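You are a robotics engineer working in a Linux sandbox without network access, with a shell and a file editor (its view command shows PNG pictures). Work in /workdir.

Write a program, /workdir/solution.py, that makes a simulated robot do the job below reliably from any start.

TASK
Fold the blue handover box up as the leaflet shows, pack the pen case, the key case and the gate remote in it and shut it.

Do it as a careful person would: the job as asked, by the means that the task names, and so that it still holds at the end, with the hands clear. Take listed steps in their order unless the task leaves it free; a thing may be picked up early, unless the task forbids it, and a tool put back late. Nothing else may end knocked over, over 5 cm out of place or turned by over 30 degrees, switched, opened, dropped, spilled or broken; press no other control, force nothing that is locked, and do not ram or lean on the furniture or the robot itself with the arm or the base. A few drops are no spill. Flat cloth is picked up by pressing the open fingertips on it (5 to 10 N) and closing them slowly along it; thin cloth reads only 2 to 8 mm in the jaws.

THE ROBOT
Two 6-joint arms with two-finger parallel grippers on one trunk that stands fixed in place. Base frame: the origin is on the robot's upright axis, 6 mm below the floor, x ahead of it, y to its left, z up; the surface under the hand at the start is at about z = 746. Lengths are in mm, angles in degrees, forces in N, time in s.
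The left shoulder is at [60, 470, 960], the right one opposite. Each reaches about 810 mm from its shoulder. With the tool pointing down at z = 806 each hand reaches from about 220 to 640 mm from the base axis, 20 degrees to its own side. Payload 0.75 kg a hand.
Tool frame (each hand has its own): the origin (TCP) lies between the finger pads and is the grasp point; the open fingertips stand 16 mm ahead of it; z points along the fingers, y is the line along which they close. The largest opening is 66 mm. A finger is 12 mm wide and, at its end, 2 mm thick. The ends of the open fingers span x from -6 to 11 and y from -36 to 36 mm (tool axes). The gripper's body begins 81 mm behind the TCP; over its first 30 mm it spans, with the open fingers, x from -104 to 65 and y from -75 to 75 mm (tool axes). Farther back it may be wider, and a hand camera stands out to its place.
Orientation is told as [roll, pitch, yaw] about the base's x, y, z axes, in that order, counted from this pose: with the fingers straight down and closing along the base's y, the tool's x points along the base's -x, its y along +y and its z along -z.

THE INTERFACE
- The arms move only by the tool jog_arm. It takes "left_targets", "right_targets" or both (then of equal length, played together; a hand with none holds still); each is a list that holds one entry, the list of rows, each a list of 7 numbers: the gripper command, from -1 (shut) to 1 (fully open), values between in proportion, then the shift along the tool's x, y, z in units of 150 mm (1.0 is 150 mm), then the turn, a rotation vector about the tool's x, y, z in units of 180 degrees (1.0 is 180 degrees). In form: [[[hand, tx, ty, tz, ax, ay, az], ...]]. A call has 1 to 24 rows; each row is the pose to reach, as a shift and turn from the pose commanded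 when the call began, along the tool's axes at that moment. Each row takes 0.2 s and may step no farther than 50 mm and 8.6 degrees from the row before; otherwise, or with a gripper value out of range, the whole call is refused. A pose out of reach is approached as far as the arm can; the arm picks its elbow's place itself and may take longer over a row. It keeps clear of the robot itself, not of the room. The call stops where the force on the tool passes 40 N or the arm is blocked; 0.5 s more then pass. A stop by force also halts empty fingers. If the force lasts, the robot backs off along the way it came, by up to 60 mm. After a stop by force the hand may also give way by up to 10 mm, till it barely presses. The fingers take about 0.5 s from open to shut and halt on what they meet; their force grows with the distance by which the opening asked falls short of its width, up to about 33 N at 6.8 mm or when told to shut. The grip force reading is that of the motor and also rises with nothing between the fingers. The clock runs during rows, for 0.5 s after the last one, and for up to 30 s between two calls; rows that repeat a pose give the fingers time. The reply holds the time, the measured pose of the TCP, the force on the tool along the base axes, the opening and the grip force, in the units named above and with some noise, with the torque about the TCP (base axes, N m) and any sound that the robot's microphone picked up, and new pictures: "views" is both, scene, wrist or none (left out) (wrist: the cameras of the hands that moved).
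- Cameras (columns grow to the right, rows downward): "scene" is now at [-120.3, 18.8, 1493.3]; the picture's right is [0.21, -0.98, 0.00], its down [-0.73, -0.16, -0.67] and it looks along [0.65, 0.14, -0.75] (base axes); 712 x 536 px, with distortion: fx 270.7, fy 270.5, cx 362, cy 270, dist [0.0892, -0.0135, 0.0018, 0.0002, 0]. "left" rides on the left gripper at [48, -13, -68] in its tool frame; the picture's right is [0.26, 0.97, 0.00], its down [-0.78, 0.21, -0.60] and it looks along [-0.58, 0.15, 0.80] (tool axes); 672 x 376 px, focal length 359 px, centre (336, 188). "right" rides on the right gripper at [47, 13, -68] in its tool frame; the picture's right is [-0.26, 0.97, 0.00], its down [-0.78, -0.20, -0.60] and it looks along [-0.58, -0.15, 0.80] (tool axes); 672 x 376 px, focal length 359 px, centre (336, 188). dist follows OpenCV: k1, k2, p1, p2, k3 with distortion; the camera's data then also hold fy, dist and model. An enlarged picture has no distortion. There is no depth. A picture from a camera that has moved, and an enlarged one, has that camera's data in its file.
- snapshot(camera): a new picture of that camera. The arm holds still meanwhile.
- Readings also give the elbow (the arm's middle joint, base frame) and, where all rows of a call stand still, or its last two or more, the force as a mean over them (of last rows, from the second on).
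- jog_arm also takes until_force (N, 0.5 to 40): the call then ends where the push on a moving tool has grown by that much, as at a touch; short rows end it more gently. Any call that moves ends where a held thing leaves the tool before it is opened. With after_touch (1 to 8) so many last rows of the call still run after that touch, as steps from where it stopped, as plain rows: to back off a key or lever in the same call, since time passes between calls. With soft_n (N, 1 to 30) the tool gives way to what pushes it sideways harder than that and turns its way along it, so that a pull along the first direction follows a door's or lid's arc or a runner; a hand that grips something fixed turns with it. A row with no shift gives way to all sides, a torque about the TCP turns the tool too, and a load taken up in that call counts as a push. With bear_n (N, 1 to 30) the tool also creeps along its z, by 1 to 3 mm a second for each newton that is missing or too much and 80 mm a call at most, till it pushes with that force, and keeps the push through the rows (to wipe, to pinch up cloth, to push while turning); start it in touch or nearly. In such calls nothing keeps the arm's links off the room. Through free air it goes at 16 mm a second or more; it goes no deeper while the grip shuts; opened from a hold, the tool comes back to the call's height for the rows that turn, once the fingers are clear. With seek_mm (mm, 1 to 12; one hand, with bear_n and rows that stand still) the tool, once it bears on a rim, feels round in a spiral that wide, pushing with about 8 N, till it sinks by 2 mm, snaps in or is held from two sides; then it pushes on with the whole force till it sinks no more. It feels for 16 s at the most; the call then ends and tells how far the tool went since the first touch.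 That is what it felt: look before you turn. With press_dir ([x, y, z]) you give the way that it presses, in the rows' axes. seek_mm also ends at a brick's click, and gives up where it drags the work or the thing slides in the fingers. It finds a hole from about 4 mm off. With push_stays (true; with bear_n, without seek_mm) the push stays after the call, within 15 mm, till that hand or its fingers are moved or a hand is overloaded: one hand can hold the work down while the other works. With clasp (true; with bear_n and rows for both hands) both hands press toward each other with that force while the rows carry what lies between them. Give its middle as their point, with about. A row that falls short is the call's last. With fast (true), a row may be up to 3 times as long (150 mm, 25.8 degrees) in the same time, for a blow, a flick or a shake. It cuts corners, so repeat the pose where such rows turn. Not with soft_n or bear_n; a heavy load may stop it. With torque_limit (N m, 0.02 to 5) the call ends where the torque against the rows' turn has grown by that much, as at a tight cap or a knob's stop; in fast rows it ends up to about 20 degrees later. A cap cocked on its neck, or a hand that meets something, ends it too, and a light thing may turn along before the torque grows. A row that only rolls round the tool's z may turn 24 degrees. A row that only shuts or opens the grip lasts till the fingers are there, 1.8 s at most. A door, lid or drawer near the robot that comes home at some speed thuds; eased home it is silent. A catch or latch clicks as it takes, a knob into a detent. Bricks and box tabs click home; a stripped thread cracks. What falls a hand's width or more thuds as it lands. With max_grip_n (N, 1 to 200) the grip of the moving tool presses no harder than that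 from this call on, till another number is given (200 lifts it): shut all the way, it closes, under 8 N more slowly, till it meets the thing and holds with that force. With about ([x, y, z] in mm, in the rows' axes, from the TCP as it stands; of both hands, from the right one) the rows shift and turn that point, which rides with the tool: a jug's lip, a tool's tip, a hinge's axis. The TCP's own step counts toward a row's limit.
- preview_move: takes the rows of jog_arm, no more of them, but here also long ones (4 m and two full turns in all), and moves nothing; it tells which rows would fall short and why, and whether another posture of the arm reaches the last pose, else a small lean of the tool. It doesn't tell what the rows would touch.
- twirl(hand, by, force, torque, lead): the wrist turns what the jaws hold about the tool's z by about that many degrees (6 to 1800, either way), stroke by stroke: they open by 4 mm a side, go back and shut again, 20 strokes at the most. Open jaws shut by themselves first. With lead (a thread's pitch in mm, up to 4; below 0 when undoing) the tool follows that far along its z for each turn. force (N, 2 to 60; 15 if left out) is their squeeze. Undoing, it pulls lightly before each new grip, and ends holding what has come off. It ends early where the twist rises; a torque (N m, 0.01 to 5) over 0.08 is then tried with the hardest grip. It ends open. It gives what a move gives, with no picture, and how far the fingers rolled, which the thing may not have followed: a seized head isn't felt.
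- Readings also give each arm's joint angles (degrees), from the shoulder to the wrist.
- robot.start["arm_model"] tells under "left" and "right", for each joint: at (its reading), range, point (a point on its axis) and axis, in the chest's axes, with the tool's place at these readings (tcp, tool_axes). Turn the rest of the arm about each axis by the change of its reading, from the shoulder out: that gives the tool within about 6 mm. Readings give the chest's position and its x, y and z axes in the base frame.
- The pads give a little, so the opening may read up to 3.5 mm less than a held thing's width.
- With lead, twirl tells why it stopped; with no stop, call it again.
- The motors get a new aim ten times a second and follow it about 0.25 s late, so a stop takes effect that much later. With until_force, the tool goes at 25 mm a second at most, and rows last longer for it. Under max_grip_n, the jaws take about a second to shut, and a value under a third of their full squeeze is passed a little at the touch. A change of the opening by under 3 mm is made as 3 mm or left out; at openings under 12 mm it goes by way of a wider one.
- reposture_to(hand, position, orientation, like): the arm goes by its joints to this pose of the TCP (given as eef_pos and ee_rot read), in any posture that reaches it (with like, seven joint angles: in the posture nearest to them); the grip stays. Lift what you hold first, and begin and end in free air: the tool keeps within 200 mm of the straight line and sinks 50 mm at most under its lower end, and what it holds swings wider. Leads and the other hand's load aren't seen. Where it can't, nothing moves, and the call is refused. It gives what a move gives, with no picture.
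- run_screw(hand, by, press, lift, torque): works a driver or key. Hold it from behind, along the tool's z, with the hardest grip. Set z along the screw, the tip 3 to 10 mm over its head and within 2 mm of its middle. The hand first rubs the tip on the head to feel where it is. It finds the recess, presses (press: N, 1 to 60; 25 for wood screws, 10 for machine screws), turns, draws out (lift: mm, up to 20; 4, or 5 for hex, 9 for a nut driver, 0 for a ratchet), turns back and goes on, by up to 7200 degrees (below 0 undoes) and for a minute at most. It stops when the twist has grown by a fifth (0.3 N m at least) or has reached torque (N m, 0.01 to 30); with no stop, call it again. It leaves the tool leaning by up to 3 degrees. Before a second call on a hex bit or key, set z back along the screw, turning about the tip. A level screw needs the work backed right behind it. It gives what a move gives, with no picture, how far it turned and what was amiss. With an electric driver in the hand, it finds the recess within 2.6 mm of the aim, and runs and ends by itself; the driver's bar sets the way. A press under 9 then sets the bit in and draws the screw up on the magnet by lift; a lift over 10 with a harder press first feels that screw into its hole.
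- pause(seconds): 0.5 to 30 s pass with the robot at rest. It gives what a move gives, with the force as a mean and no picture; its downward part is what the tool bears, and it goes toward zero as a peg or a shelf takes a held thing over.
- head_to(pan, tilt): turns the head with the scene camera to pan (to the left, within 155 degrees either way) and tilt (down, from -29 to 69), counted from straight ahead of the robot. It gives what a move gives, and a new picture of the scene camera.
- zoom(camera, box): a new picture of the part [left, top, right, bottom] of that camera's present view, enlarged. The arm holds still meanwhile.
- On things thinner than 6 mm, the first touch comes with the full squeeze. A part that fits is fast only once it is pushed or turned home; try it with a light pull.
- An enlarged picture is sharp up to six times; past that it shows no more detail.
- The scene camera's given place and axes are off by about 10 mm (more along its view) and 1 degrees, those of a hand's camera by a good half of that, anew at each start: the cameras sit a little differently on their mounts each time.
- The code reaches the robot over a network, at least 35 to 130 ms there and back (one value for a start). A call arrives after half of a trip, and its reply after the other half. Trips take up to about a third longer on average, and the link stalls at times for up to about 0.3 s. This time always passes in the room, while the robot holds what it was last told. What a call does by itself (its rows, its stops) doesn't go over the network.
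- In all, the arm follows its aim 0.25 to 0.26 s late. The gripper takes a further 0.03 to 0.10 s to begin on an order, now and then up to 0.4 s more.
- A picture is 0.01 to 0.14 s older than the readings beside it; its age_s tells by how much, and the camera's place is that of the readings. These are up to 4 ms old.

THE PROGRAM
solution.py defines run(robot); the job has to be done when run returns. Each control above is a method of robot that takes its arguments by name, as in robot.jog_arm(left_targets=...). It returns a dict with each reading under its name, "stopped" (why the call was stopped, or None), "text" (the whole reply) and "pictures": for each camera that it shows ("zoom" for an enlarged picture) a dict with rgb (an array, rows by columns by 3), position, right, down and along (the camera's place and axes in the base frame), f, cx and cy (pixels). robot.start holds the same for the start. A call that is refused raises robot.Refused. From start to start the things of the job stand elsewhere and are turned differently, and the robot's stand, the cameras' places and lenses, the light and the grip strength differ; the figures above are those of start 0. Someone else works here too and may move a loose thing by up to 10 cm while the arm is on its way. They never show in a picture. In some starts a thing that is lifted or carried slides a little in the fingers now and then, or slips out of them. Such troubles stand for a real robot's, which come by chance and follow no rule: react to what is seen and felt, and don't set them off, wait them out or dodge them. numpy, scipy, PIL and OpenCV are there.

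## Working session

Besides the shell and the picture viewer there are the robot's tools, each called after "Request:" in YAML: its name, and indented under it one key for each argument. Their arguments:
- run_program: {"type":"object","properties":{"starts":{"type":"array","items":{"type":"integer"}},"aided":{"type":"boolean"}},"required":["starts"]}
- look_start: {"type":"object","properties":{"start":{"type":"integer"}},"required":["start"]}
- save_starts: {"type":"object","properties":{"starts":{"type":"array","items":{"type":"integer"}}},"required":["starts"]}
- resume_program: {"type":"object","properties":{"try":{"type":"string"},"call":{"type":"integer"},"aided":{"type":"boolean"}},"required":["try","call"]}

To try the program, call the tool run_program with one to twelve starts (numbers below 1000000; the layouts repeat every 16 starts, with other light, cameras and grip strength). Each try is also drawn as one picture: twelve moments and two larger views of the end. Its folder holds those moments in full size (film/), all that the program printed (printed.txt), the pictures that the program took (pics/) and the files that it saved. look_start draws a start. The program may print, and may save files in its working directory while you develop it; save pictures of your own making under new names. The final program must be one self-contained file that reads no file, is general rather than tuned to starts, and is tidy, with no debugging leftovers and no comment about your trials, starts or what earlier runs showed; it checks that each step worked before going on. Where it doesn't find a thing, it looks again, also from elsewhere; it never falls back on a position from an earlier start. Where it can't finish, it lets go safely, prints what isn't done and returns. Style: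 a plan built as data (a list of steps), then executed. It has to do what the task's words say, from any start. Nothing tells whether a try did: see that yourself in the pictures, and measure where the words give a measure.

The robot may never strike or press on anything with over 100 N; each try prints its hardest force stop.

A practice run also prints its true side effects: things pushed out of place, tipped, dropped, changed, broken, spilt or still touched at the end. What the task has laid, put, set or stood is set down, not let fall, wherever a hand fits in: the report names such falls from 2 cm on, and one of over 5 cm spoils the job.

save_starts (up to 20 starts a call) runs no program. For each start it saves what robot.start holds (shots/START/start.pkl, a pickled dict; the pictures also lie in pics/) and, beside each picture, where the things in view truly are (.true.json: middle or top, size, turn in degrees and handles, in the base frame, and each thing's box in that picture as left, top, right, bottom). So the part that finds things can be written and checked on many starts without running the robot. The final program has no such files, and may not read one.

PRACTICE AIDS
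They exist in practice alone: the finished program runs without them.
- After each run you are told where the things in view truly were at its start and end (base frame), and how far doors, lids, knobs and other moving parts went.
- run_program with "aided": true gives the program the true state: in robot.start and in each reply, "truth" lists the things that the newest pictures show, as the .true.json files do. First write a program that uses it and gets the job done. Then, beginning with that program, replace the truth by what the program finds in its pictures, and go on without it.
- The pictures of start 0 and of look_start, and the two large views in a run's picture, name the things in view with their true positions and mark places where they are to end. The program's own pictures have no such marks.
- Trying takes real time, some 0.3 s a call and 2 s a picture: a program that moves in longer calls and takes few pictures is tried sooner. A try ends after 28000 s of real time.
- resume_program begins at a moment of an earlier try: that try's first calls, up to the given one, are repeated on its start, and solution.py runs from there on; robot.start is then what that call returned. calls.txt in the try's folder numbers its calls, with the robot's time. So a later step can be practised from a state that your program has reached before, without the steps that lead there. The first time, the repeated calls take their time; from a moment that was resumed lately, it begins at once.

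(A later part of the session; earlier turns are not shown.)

Request:
run_program:
  starts: [10,3,6,2]
  aided: true

```text
start 10: the program ran to its end; ended at 443 s after 255 calls; force stops 0; side effects: none; picture: runs/091_start10/film.png
truly, at the start (base frame, mm): blue handover box middle [404.0, 202.0, 734.0], turned 51.0 degrees; pen case middle [583.0, -99.0, 747.0], turned -70.0 degrees; blue handover box inside top [403.0, 203.0, 735.0], turned 51.0 degrees; key case middle [454.0, -114.0, 747.0], turned -67.0 degrees; gate remote middle [528.0, -137.0, 746.0], turned -79.0 degrees; blue handover box left side middle [328.0, 109.0, 734.0], turned to 0.0 degrees (shut 90.0, open 0.0); blue handover box left back ear middle [248.0, 175.0, 734.0], turned to 0.0 degrees (shut 90.0, open 0.0); blue handover box back wall middle [322.0, 268.0, 734.0], turned to -0.0 degrees (shut 90.0, open 0.0); blue handover box left front ear middle [410.0, 43.0, 734.0], turned to -0.0 degrees (shut 90.0, open 0.0); blue handover box front wall middle [485.0, 136.0, 734.0], turned to -0.0 degrees (shut 90.0, open 0.0); blue handover box left lid wing middle [174.0, 248.0, 734.0], turned to 0.0 degrees (shut 90.0, open 0.0); blue handover box wall top middle [508.0, 117.0, 734.0], turned to -0.0 degrees (shut 90.0, open 0.0); blue handover box lid middle [245.0, 330.0, 734.0], turned to -0.0 degrees (shut 90.0, open 0.0); blue handover box inner wall middle [530.0, 100.0, 734.0], turned to -0.0 degrees (shut 90.0, open 0.0); blue handover box right side middle [479.0, 295.0, 734.0], turned to -0.0 degrees (shut 90.0, open 0.0); blue handover box right back ear middle [398.0, 360.0, 734.0], turned to 0.0 degrees (shut 90.0, open 0.0)
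truly, at the end (base frame, mm): blue handover box middle [444.0, 241.0, 734.0], turned 42.0 degrees; pen case middle [583.0, -99.0, 747.0], turned -70.0 degrees; blue handover box inside top [443.0, 242.0, 735.0], turned 42.0 degrees; gate remote middle [528.0, -137.0, 746.0], turned -79.0 degrees; blue handover box lid flap middle [243.0, 462.0, 734.0], turned to 0.0 degrees (shut 90.0, open 0.0); blue handover box right lid wing middle [385.0, 468.0, 734.0], turned to 0.0 degrees (shut 90.0, open 0.0); blue handover box lid middle [307.0, 392.0, 734.0], turned to -0.0 degrees (shut 90.0, open 0.0); blue handover box right back ear middle [462.0, 399.0, 734.0], turned to 0.0 degrees (shut 90.0, open 0.0); blue handover box left lid wing middle [224.0, 321.0, 734.0], turned to 0.0 degrees (shut 90.0, open 0.0); blue handover box back wall middle [374.0, 319.0, 734.0], turned to 0.0 degrees (shut 90.0, open 0.0)
truly, parts that move: blue handover box left side turns from 90 (shut) to 0 (open) degrees: 0 at the start, 0 to 15.3 on the way, 0.1 at the end; blue handover box left back ear turns from 90 (shut) to 0 (open) degrees: 0 at the start, 0 to 0.1 on the way, 0.1 at the end; blue handover box back wall turns from 90 (shut) to 0 (open) degrees: -0 at the start, -0 to -0 on the way, 0 at the end; blue handover box left front ear turns from 90 (shut) to 0 (open) degrees: -0 at the start, -0 to 0.1 on the way, 0.1 at the end; blue handover box front wall turns from 90 (shut) to 0 (open) degrees: -0 at the start, -0 to 0.2 on the way, 0.2 at the end; blue handover box left lid wing turns from 90 (shut) to 0 (open) degrees: 0 at the start, 0 to 0 on the way, 0 at the end; blue handover box wall top turns from 90 (shut) to 0 (open) degrees: -0 at the start, -0 to -0 on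 the way, 0 at the end; blue handover box lid turns from 90 (shut) to 0 (open) degrees: -0 at the start, -0 to -0 on the way, -0 at the end

start 3: the program ran to its end; ended at 574 s after 318 calls; force stops 0; side effects: none; picture: runs/091_start3/film.png
truly, at the start (base frame, mm): blue handover box middle [360.0, 173.0, 745.0], turned 26.0 degrees; pen case middle [445.0, -178.0, 758.0], turned -88.0 degrees; blue handover box inside top [359.0, 174.0, 746.0], turned 26.0 degrees; key case middle [316.0, -154.0, 758.0], turned -85.0 degrees; gate remote middle [381.0, -198.0, 757.0], turned -97.0 degrees; blue handover box left side middle [253.0, 119.0, 745.0], turned to 0.0 degrees (shut 90.0, open 0.0); blue handover box front wall middle [407.0, 79.0, 745.0], turned to -0.0 degrees (shut 90.0, open 0.0); blue handover box left front ear middle [300.0, 25.0, 745.0], turned to -0.0 degrees (shut 90.0, open 0.0); blue handover box wall top middle [420.0, 53.0, 745.0], turned to -0.0 degrees (shut 90.0, open 0.0); blue handover box back wall middle [314.0, 266.0, 745.0], turned to -0.0 degrees (shut 90.0, open 0.0); blue handover box left back ear middle [207.0, 213.0, 745.0], turned to 0.0 degrees (shut 90.0, open 0.0); blue handover box inner wall middle [432.0, 27.0, 745.0], turned to -0.0 degrees (shut 90.0, open 0.0); blue handover box right side middle [467.0, 226.0, 745.0], turned to -0.0 degrees (shut 90.0, open 0.0); blue handover box right front ear middle [514.0, 132.0, 745.0], turned to -0.0 degrees (shut 90.0, open 0.0); blue handover box right back ear middle [421.0, 319.0, 745.0], turned to 0.0 degrees (shut 90.0, open 0.0); blue handover box lid middle [269.0, 356.0, 745.0], turned to -0.0 degrees (shut 90.0, open 0.0)
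truly, at the end (base frame, mm): blue handover box middle [380.0, 151.0, 745.0], turned 33.0 degrees; pen case middle [445.0, -178.0, 758.0], turned -88.0 degrees; blue handover box inside top [379.0, 152.0, 746.0], turned 33.0 degrees; key case middle [316.0, -154.0, 758.0], turned -85.0 degrees; blue handover box lid flap middle [216.0, 401.0, 745.0], turned to 0.0 degrees (shut 90.0, open 0.0); blue handover box right lid wing middle [358.0, 384.0, 745.0], turned to 0.0 degrees (shut 90.0, open 0.0); blue handover box lid middle [268.0, 321.0, 745.0], turned to 0.0 degrees (shut 90.0, open 0.0); blue handover box right back ear middle [423.0, 303.0, 745.0], turned to 0.0 degrees (shut 90.0, open 0.0)
truly, parts that move: blue handover box left side turns from 90 (shut) to 0 (open) degrees: 0 at the start, 0 to 18.9 on the way, 3.4 at the end; blue handover box front wall turns from 90 (shut) to 0 (open) degrees: -0 at the start, -0 to 0.1 on the way, 0.1 at the end; blue handover box left front ear turns from 90 (shut) to 0 (open) degrees: -0 at the start, -0 to 0.1 on the way, 0.1 at the end; blue handover box wall top turns from 90 (shut) to 0 (open) degrees: -0 at the start, -0 to -0 on the way, 0 at the end; blue handover box back wall turns from 90 (shut) to 0 (open) degrees: -0 at the start, -0 to -0 on the way, -0 at the end; blue handover box left back ear turns from 90 (shut) to 0 (open) degrees: 0 at the start, 0 to 0.1 on the way, 0 at the end; blue handover box inner wall turns from 90 (shut) to 0 (open) degrees: -0 at the start, -0 to -0 on the way, 0 at the end; blue handover box right side turns from 90 (shut) to 0 (open) degrees: -0 at the start, -0 to 14 on the way, 0 at the end

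start 6: the program ran to its end; ended at 685 s after 343 calls; force stops 0; side effects: none; picture: runs/091_start6/film.png
truly, at the start (base frame, mm): blue handover box middle [450.0, 227.0, 740.0], turned 18.0 degrees; pen case middle [474.0, -79.0, 753.0], turned -84.0 degrees; blue handover box inside top [449.0, 229.0, 741.0], turned 18.0 degrees; key case middle [345.0, -62.0, 753.0], turned -81.0 degrees; gate remote middle [412.0, -103.0, 752.0], turned -93.0 degrees; handover goods tray middle [410.0, -83.0, 743.0], turned -86.0 degrees; blue handover box left side middle [336.0, 191.0, 740.0], turned to 0.0 degrees (shut 90.0, open 0.0); blue handover box left back ear middle [304.0, 290.0, 740.0], turned to 0.0 degrees (shut 90.0, open 0.0); blue handover box left front ear middle [367.0, 91.0, 740.0], turned to -0.0 degrees (shut 90.0, open 0.0); blue handover box back wall middle [418.0, 327.0, 740.0], turned to -0.0 degrees (shut 90.0, open 0.0); blue handover box front wall middle [481.0, 127.0, 740.0], turned to -0.0 degrees (shut 90.0, open 0.0); blue handover box inner wall middle [499.0, 73.0, 740.0], turned to -0.0 degrees (shut 90.0, open 0.0); blue handover box wall top middle [490.0, 100.0, 740.0], turned to -0.0 degrees (shut 90.0, open 0.0); blue handover box left lid wing middle [283.0, 392.0, 740.0], turned to 0.0 degrees (shut 90.0, open 0.0); blue handover box lid middle [388.0, 422.0, 740.0], turned to 0.0 degrees (shut 90.0, open 0.0); blue handover box right side middle [564.0, 263.0, 740.0], turned to 0.0 degrees (shut 90.0, open 0.0)
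truly, at the end (base frame, mm): blue handover box middle [357.0, 232.0, 740.0], turned 23.0 degrees; blue handover box inside top [356.0, 234.0, 741.0], turned 23.0 degrees; key case middle [345.0, -62.0, 753.0], turned -81.0 degrees; gate remote middle [412.0, -103.0, 752.0], turned -93.0 degrees; blue handover box lid flap middle [238.0, 507.0, 740.0], turned to 0.0 degrees (shut 90.0, open 0.0); blue handover box right lid wing middle [374.0, 466.0, 740.0], turned to 0.0 degrees (shut 90.0, open 0.0); blue handover box lid middle [276.0, 420.0, 740.0], turned to -0.0 degrees (shut 90.0, open 0.0); blue handover box right back ear middle [425.0, 375.0, 744.0], turned to 0.0 degrees (shut 90.0, open 0.0); blue handover box back wall middle [315.0, 328.0, 740.0], turned to 0.0 degrees (shut 90.0, open 0.0); blue handover box left lid wing middle [174.0, 379.0, 740.0], turned to 0.0 degrees (shut 90.0, open 0.0); blue handover box left back ear middle [206.0, 280.0, 740.0], turned to 0.0 degrees (shut 90.0, open 0.0); blue handover box right side middle [466.0, 280.0, 744.0], turned to 9.8 degrees (shut 90.0, open 0.0)
truly, parts that move: blue handover box left side turns from 90 (shut) to 0 (open) degrees: 0 at the start, 0 to 14.9 on the way, 0.2 at the end; blue handover box left back ear turns from 90 (shut) to 0 (open) degrees: 0 at the start, 0 to 0 on the way, 0 at the end; blue handover box left front ear turns from 90 (shut) to 0 (open) degrees: -0 at the start, -0 to -0 on the way, 0 at the end; blue handover box back wall turns from 90 (shut) to 0 (open) degrees: -0 at the start, -0 to -0 on the way, 0 at the end; blue handover box front wall turns from 90 (shut) to 0 (open) degrees: -0 at the start, -0 to 0.2 on the way, 0.1 at the end; blue handover box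 inner wall turns from 90 (shut) to 0 (open) degrees: -0 at the start, -0 to -0 on the way, -0 at the end; blue handover box wall top turns from 90 (shut) to 0 (open) degrees: -0 at the start, -0 to -0 on the way, 0 at the end; blue handover box left lid wing turns from 90 (shut) to 0 (open) degrees: 0 at the start, 0 to 0 on the way, 0 at the end

start 2: the program ran to its end; ended at 597 s after 294 calls; force stops 0; side effects: none; picture: runs/091_start2/film.png
truly, at the start (base frame, mm): blue handover box middle [410.0, 181.0, 741.0], turned 14.0 degrees; pen case middle [421.0, -165.0, 755.0], turned -94.0 degrees; blue handover box inside top [409.0, 182.0, 743.0], turned 14.0 degrees; key case middle [296.0, -127.0, 755.0], turned -91.0 degrees; gate remote middle [355.0, -178.0, 754.0], turned -103.0 degrees; blue handover box left front ear middle [318.0, 51.0, 741.0], turned to -0.0 degrees (shut 90.0, open 0.0); handover goods tray middle [357.0, -159.0, 745.0], turned -96.0 degrees; blue handover box left side middle [293.0, 153.0, 741.0], turned to 0.0 degrees (shut 90.0, open 0.0); blue handover box front wall middle [434.0, 79.0, 741.0], turned to -0.0 degrees (shut 90.0, open 0.0); blue handover box wall top middle [441.0, 51.0, 741.0], turned to -0.0 degrees (shut 90.0, open 0.0); blue handover box left back ear middle [269.0, 254.0, 741.0], turned to 0.0 degrees (shut 90.0, open 0.0); blue handover box inner wall middle [448.0, 23.0, 741.0], turned to -0.0 degrees (shut 90.0, open 0.0); blue handover box back wall middle [385.0, 283.0, 741.0], turned to -0.0 degrees (shut 90.0, open 0.0); blue handover box left lid wing middle [255.0, 357.0, 741.0], turned to 0.0 degrees (shut 90.0, open 0.0); blue handover box right front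 ear middle [550.0, 107.0, 741.0], turned to -0.0 degrees (shut 90.0, open 0.0); blue handover box right side middle [526.0, 209.0, 741.0], turned to 0.0 degrees (shut 90.0, open 0.0)
truly, at the end (base frame, mm): blue handover box middle [328.0, 173.0, 741.0], turned 22.0 degrees; blue handover box inside top [327.0, 175.0, 743.0], turned 22.0 degrees; key case middle [296.0, -127.0, 755.0], turned -91.0 degrees; gate remote middle [355.0, -178.0, 754.0], turned -103.0 degrees; blue handover box lid flap middle [218.0, 452.0, 741.0], turned to 0.0 degrees (shut 90.0, open 0.0); blue handover box right lid wing middle [353.0, 407.0, 741.0], turned to 0.0 degrees (shut 90.0, open 0.0); blue handover box lid middle [252.0, 363.0, 741.0], turned to -0.0 degrees (shut 90.0, open 0.0); blue handover box right back ear middle [400.0, 314.0, 743.0], turned to 0.0 degrees (shut 90.0, open 0.0); blue handover box back wall middle [289.0, 271.0, 741.0], turned to -0.0 degrees (shut 90.0, open 0.0); blue handover box left lid wing middle [150.0, 326.0, 741.0], turned to 0.0 degrees (shut 90.0, open 0.0)
truly, parts that move: blue handover box left front ear turns from 90 (shut) to 0 (open) degrees: -0 at the start, -0 to 0.1 on the way, 0.1 at the end; blue handover box left side turns from 90 (shut) to 0 (open) degrees: 0 at the start, 0 to 14.1 on the way, 0.1 at the end; blue handover box front wall turns from 90 (shut) to 0 (open) degrees: -0 at the start, -0 to 0.2 on the way, 0.1 at the end; blue handover box wall top turns from 90 (shut) to 0 (open) degrees: -0 at the start, -0 to -0 on the way, 0 at the end; blue handover box left back ear turns from 90 (shut) to 0 (open) degrees: 0 at the start, 0 to 0 on the way, 0 at the end; blue handover box inner wall turns from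 90 (shut) to 0 (open) degrees: -0 at the start, -0 to -0 on the way, -0 at the end; blue handover box back wall turns from 90 (shut) to 0 (open) degrees: -0 at the start, -0 to -0 on the way, -0 at the end; blue handover box left lid wing turns from 90 (shut) to 0 (open) degrees: 0 at the start, 0 to 0 on the way, 0 at the end
```

```bash
cd /workdir && cat > /tmp/p.py <<'E'
import re,sys,glob,collections
for d in sorted(glob.glob(f'/workdir/runs/{sys.argv[1]}*/log.txt')):
    print(d.split('/')[-2]);D=collections.defaultdict(list)
    for t in open(d).read().split('TRIAL ')[1:]:
        h=t.split();m=re.findall(r'A(\S+) w(\S+) g(\S+)',t)
        s=f"{'LR'[h[0]=='1']}{h[1]}:w{m[0][1]}g{m[0][2]}>"+'>'.join(f"{a}g{g}" if int(g)>1 else 'SLIP' for a,w,g in [(a,w,re.sub(r'\D','',g)) for a,w,g in m[1:]])+('STOP' if 'stopped' in t else '')
        D[int(h[3])].append(s)
    for k in sorted(D):print(' ',k,' '.join(D[k]))
E
python3 /tmp/p.py 091
```

```text
091_start10
  -10 L13:w54.8g12>13.0g11 L15:w55.4g13>11.6g7
  -8 L14:w55.1g13>13.1g13>15.3g12>SLIP
  -5 L13:w57.4g12>SLIP L15:w56.1g13>SLIP
  0 L13:w56.4g12>13.1g12 L15:w56.4g13>SLIP
  5 L13:w55.4g12>12.1g12 L15:w54.8g13>12.5g15
  10 L13:w54.5g12>12.0g12 L15:w55.4g13>11.2g12
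091_start2
  -10 R13:w54.4g13>13.0g10 R15:w55.2g13>15.7g16
  -5 L13:w55.6g13>13.8g13 R13:w53.5g12>13.3g13 R15:w56.7g12>15.9g14
  0 L13:w56.7g12>13.4g13 R15:w55.2g13>14.7g15
  5 L13:w54.8g12>13.7g13 R15:w57.1g12>15.4g15
  8 R14:w56.7g12>17.8g12>20.0g12>23.3g12
  10 R13:w57.1g13>15.3g12 R15:w58.0g13>17.1g15
091_start3
  -10 R13:w54.3g13>10.8g10 L15:w54.3g13>SLIP R15:w54.8g13>11.2g16
  -8 L14:w54.8g11>13.8g11>16.6g13>18.9g12>SLIP
  -5 L13:w53.7g13>SLIP R13:w54.5g13>12.1g12 L15:w54.0g13>SLIP R15:w56.7g13>13.0g15
  0 L13:w55.4g12>SLIP R13:w55.6g12>13.3g10
  5 L13:w53.2g13>SLIP R13:w54.5g13>12.7g12 L15:w54.0g13>SLIP
  10 L13:w54.3g12>SLIP R13:w55.1g13>14.0g10 L15:w53.7g13>12.1g9
091_start6
  -10 L13:w55.2g12>14.4g13 R13:w54.5g12>15.8g12 R15:w57.6g12>19.1g14
  -5 L13:w55.0g12>13.1g13 R13:w55.7g13>15.0g14 R15:w54.0g12>17.0g8
  0 L13:w56.2g13>13.7g10 R13:w54.7g12>SLIP R15:w56.4g13>17.8g15
  5 R13:w57.8g13>15.7g11 R15:w56.2g13>17.2g14
  8 R14:w57.6g13>20.6g12>24.1g13>27.5g12>28.5g6
  10 L13:w54.5g12>13.2g13 R13:w55.7g12>SLIP R15:w56.6g13>19.4g14
```

```bash
cd /workdir && grep -hE '^T |dip.*T the' runs/091_start*/log.txt | sort | uniq -c; grep -B6 -m2 '^T ' runs/091_start10/log.txt | cut -c1-160;  grep -B6 -m2 '^T ' runs/091_start2/log.txt | cut -c1-160
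```

```text
     16 T the box was moved
      2 T the left arm cannot reach its next pose
     18 T the left hand cannot get at the box
  stroke left 0 1 0 0.0
[51 101s] pressed -2.4 tip [-87.7   0.4   2.2] F [ 0.9 -0.2 21.3] w 66.0 0.1 box[404, 202, 734],51,t0 
TRIAL -1 13 p 0 y 0 e 0 z3.5 r-2.4 A0.0 w56.4 g12
  T r9.8 A13.1 w55.8 g12
  T rest 0.0
[58 112s] look  200/204 [418. 193.] 50 R=-0.2(0.0)
T the left hand cannot get at the box
--
  stroke left 5 1 0 0.0
[72 135s] pressed -2.0 tip [-88.5   4.6   2.5] F [ 0.3  2.3 22.5] w 64.0 1.0 box[406, 204, 734],51,t0 
TRIAL -1 13 p 5 y 0 e 0 z3.9 r-2.7 A-0.0 w55.4 g12
  T r9.2 A12.1 w52.8 g12
  T rest 0.0
[79 146s] look  200/205 [423. 197.] 49 R=-0.0(0.0)
T the left hand cannot get at the box
TRIAL -1 13 p 0 y 0 e 0 z4.4 r-2.4 A0.1 w56.7 g12
  T r9.4 A13.4 w56.1 g13
  T rest 0.1
  plan 0.4 [371. 197.] 13 [0.0, 0.0]
  stroke left 0 1 0 0.0
[61 119s] look FAILED 476/485 [404. 183.] 13 
T the box was moved
--
TRIAL -1 13 p 5 y 0 e 0 z4.8 r-2.6 A0.0 w54.8 g12
  T r10.0 A13.7 w54.2 g13
  T rest 0.0
  plan 0.4 [374. 198.] 13 [0.0, 0.0]
  stroke left 0 1 0 0.0
[80 157s] look FAILED 484/493 [408. 185.] 13 
T the box was moved
```

```bash
cd /workdir && wc -l src/*.py && cat dev/mk.sh && cat dev/lg.sh && grep -n "def raise_side" -A75 src/g_fold.py
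```

```text
  132 src/a_geom.py
  334 src/b_arm.py
  151 src/c_box.py
  276 src/d_vision.py
  233 src/e_cell.py
  262 src/f_stroke.py
  362 src/g_fold.py
  256 src/h_pack.py
   73 src/i_run.py
 2079 total
#!/bin/bash
# dev/mk.sh < experiment  : solution.py = src + dbg + experiment
cd /workdir; cat > dev/exp.py; cat src/*.py dev/dbg.py dev/exp.py > solution.py; python3 -m py_compile solution.py
#!/bin/bash
# dev/lg.sh run_start firststep laststep [pattern] : part of a log
cd /workdir; D=$(ls -d runs/$1* | head -1)
awk -v a=$2 -v b=$3 '/^== /{s=$2} s>=a && s<=b' $D/log.txt | grep -v '^SAVED\|^   cpu' | grep -E "${4:-.}" | sed -E 's/ +/ /g; s/\[ /[/g; s/ \]/]/g; s/, 7[0-9][0-9]\]/]/; s/,t0//; s/\(the readings are from after the stop\)//; s/; the commanded pose is now the measured one//' | sed -E "s/ [0-9]+s\]/]/; s/box\[[^]]*\],-?[0-9]+ /${BOX:+&}/" | cut -c1-190
55:def raise_side(cell, s):
56-    """Work a side up in stages, since the card takes a set only by and by."""
57-    name, arm, held, slips = ("side", s), cell.left, False, 0
58-    for _ in range(12):
59-        rest = max(0.0, cell.angle(name, -3, 99))
60-        if rest > 58:
61-            return
62-        span = SIDE_H * (cos(rest) - 0.09 * sin(rest))
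63-        x, dip, wide = 5, -125 / span * (rest < 6), min(OPEN, span + (13 if rest < 32 else 19))
64-        stroke = Stroke(cell, arm, [cell.box.crease(name)], [(x, 8, dip, wide)] + [(x, 0, roll, 40) for roll in (16, 32, 48)], radii=(390, 490))
65-        place_for(cell, side_grip(cell), stroke)
66-        stance = set_down(arm, stroke.begin(), *stroke.keys[0])
67-        if rest >= 32:
68-            crease_over(arm, stance, x, wide)
69-        else:
70-            stage = (47, 3, 6) if rest > 7 else (25, 1.5, 5) if held else (16, 1, 8)
71-            held = pinch_up(arm, stance, x, dip, wide, span, (17, 21, 14)[slips % 3], *stage)
72-            slips += not held
73-    raise Trouble("the side does not stay up")
74-
75-
76-def overbend_side(cell, s):
77-    """Grip a raised side and bend it far over the floor, so that it will rest nearly upright."""
78-    name, arm = ("side", s), cell.left
79-    rest = cell.angle(name, 45, 99)
80-    keys = [astride(rest, 70, 36), astride(rest, 34, 36)]
81-    keys += [(*astride(angle, 34, 0), 0.18 * (angle - rest)) for angle in np.linspace(rest, 145, 7)]
82-    stroke = Stroke(cell, arm, [cell.box.crease(name)], keys)
83-    place_for(cell, side_grip(cell), stroke)
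84-    stance = stroke.begin()
85-    arm.follow(stance.path(*keys[:2], spacing=6))
86-    arm.settle(1)
87-    clamp(arm)
88-    arm.follow(stance.path(*keys[2:]))
89-    arm.hold(10)
90-    note(cell, f'overbent {stance.roll(arm):.1f}', arm, stance.inner)  #DEV
91-    arm.follow(stance.path(*keys[:3:-1], astride(88, 34, 0), spacing=6))
92-    arm.jaws(30, 3)
93-    arm.withdraw(45)
94-    cell.box = cell.box.folded({("front ear", s): -8.0, ("back ear", s): -8.0})
95-    if cell.angle(name, 45, 99) < 79:
96-        raise Trouble("the side leans out")
97-
98-
99-def ear_stroke(cell, name, most):
100-    """Stroke with one finger standing on the floor, while the other one closes and turns toward it and takes the ear along."""
101-    box, arm = Box(np.eye(4), cell.box.folds), cell.left
102-    rest, card, others = box.folds[name], box.raised_points(), box.raised_points(carried_by(name))
103-    hinge = vec(name[1] * SIDE_X, PANELS[name][1][1], CARD / 2)
104-    along, inward = -Y * np.sign(hinge[1]), -X * name[1]
105-    sense = np.cross(inward, along)[2]
106-
107-    def frame(end, radius):
108-        return pose(spin(Z * heading(inward)), hinge + radius * (inward * sin(end) - along * cos(end)))
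109-
110-    def merit(plan):
111-        start, end, radius = plan
112-        stances = [Pivot(frame(end, radius), inner=inner) for inner in (1, -1)]
113-        room = min(7, *[arm.clearance(card, stance.pose(0, 0, sense * start, OPEN), OPEN) for stance in stances])
114-        room += min(0, arm.clearance(others, stances[0].pose(0, 0, sense * end, 3), 3)) / 8
115-        return min(end, rest + 95) + 12 * room + 0.3 * radius
116-
117-    plans = itertools.product(rest + np.arange(0, 30, 7), range(most, 69, -10), (40, 45, 50))
118-    start, end, radius = max(((start, end, radius) for start, end, radius in plans
119-                              if 17 < radius * cos(end - rest) + OPEN * sin(start - rest) < 44), key=merit)
120-    print('  ear plan', round(start), end, radius, round(arm.clearance(card, Pivot(frame(end, radius)).pose(0, 0, sense * start, OPEN), OPEN), 1))  #DEV
121-    keys = [(0, 62, sense * start, OPEN), *np.linspace((0, 0, sense * start, OPEN, 18), (0, 0, sense * end, 3, 18), 5)]
122-    return Stroke(cell, arm, [frame(end, radius)], keys, radii=(330, 520), kind=Pivot)
123-
124-
125-def sweep_ear(stroke):
126-    arm, keys = stroke.arm, stroke.keys
127-    stance = set_down(arm, stroke.begin(), *keys[0])
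128-    arm.follow(stance.path(*keys[1:], spacing=4), max_grip_n=200)
129-    arm.hold(8)
130-    note(CELL[0], 'swept', arm, stance.inner)  #DEV
```

```bash
cd /workdir && BOX=1 dev/lg.sh 091_start2 50 70 '.' | cut -c1-220 | head -80
```

```text
(no output)
```

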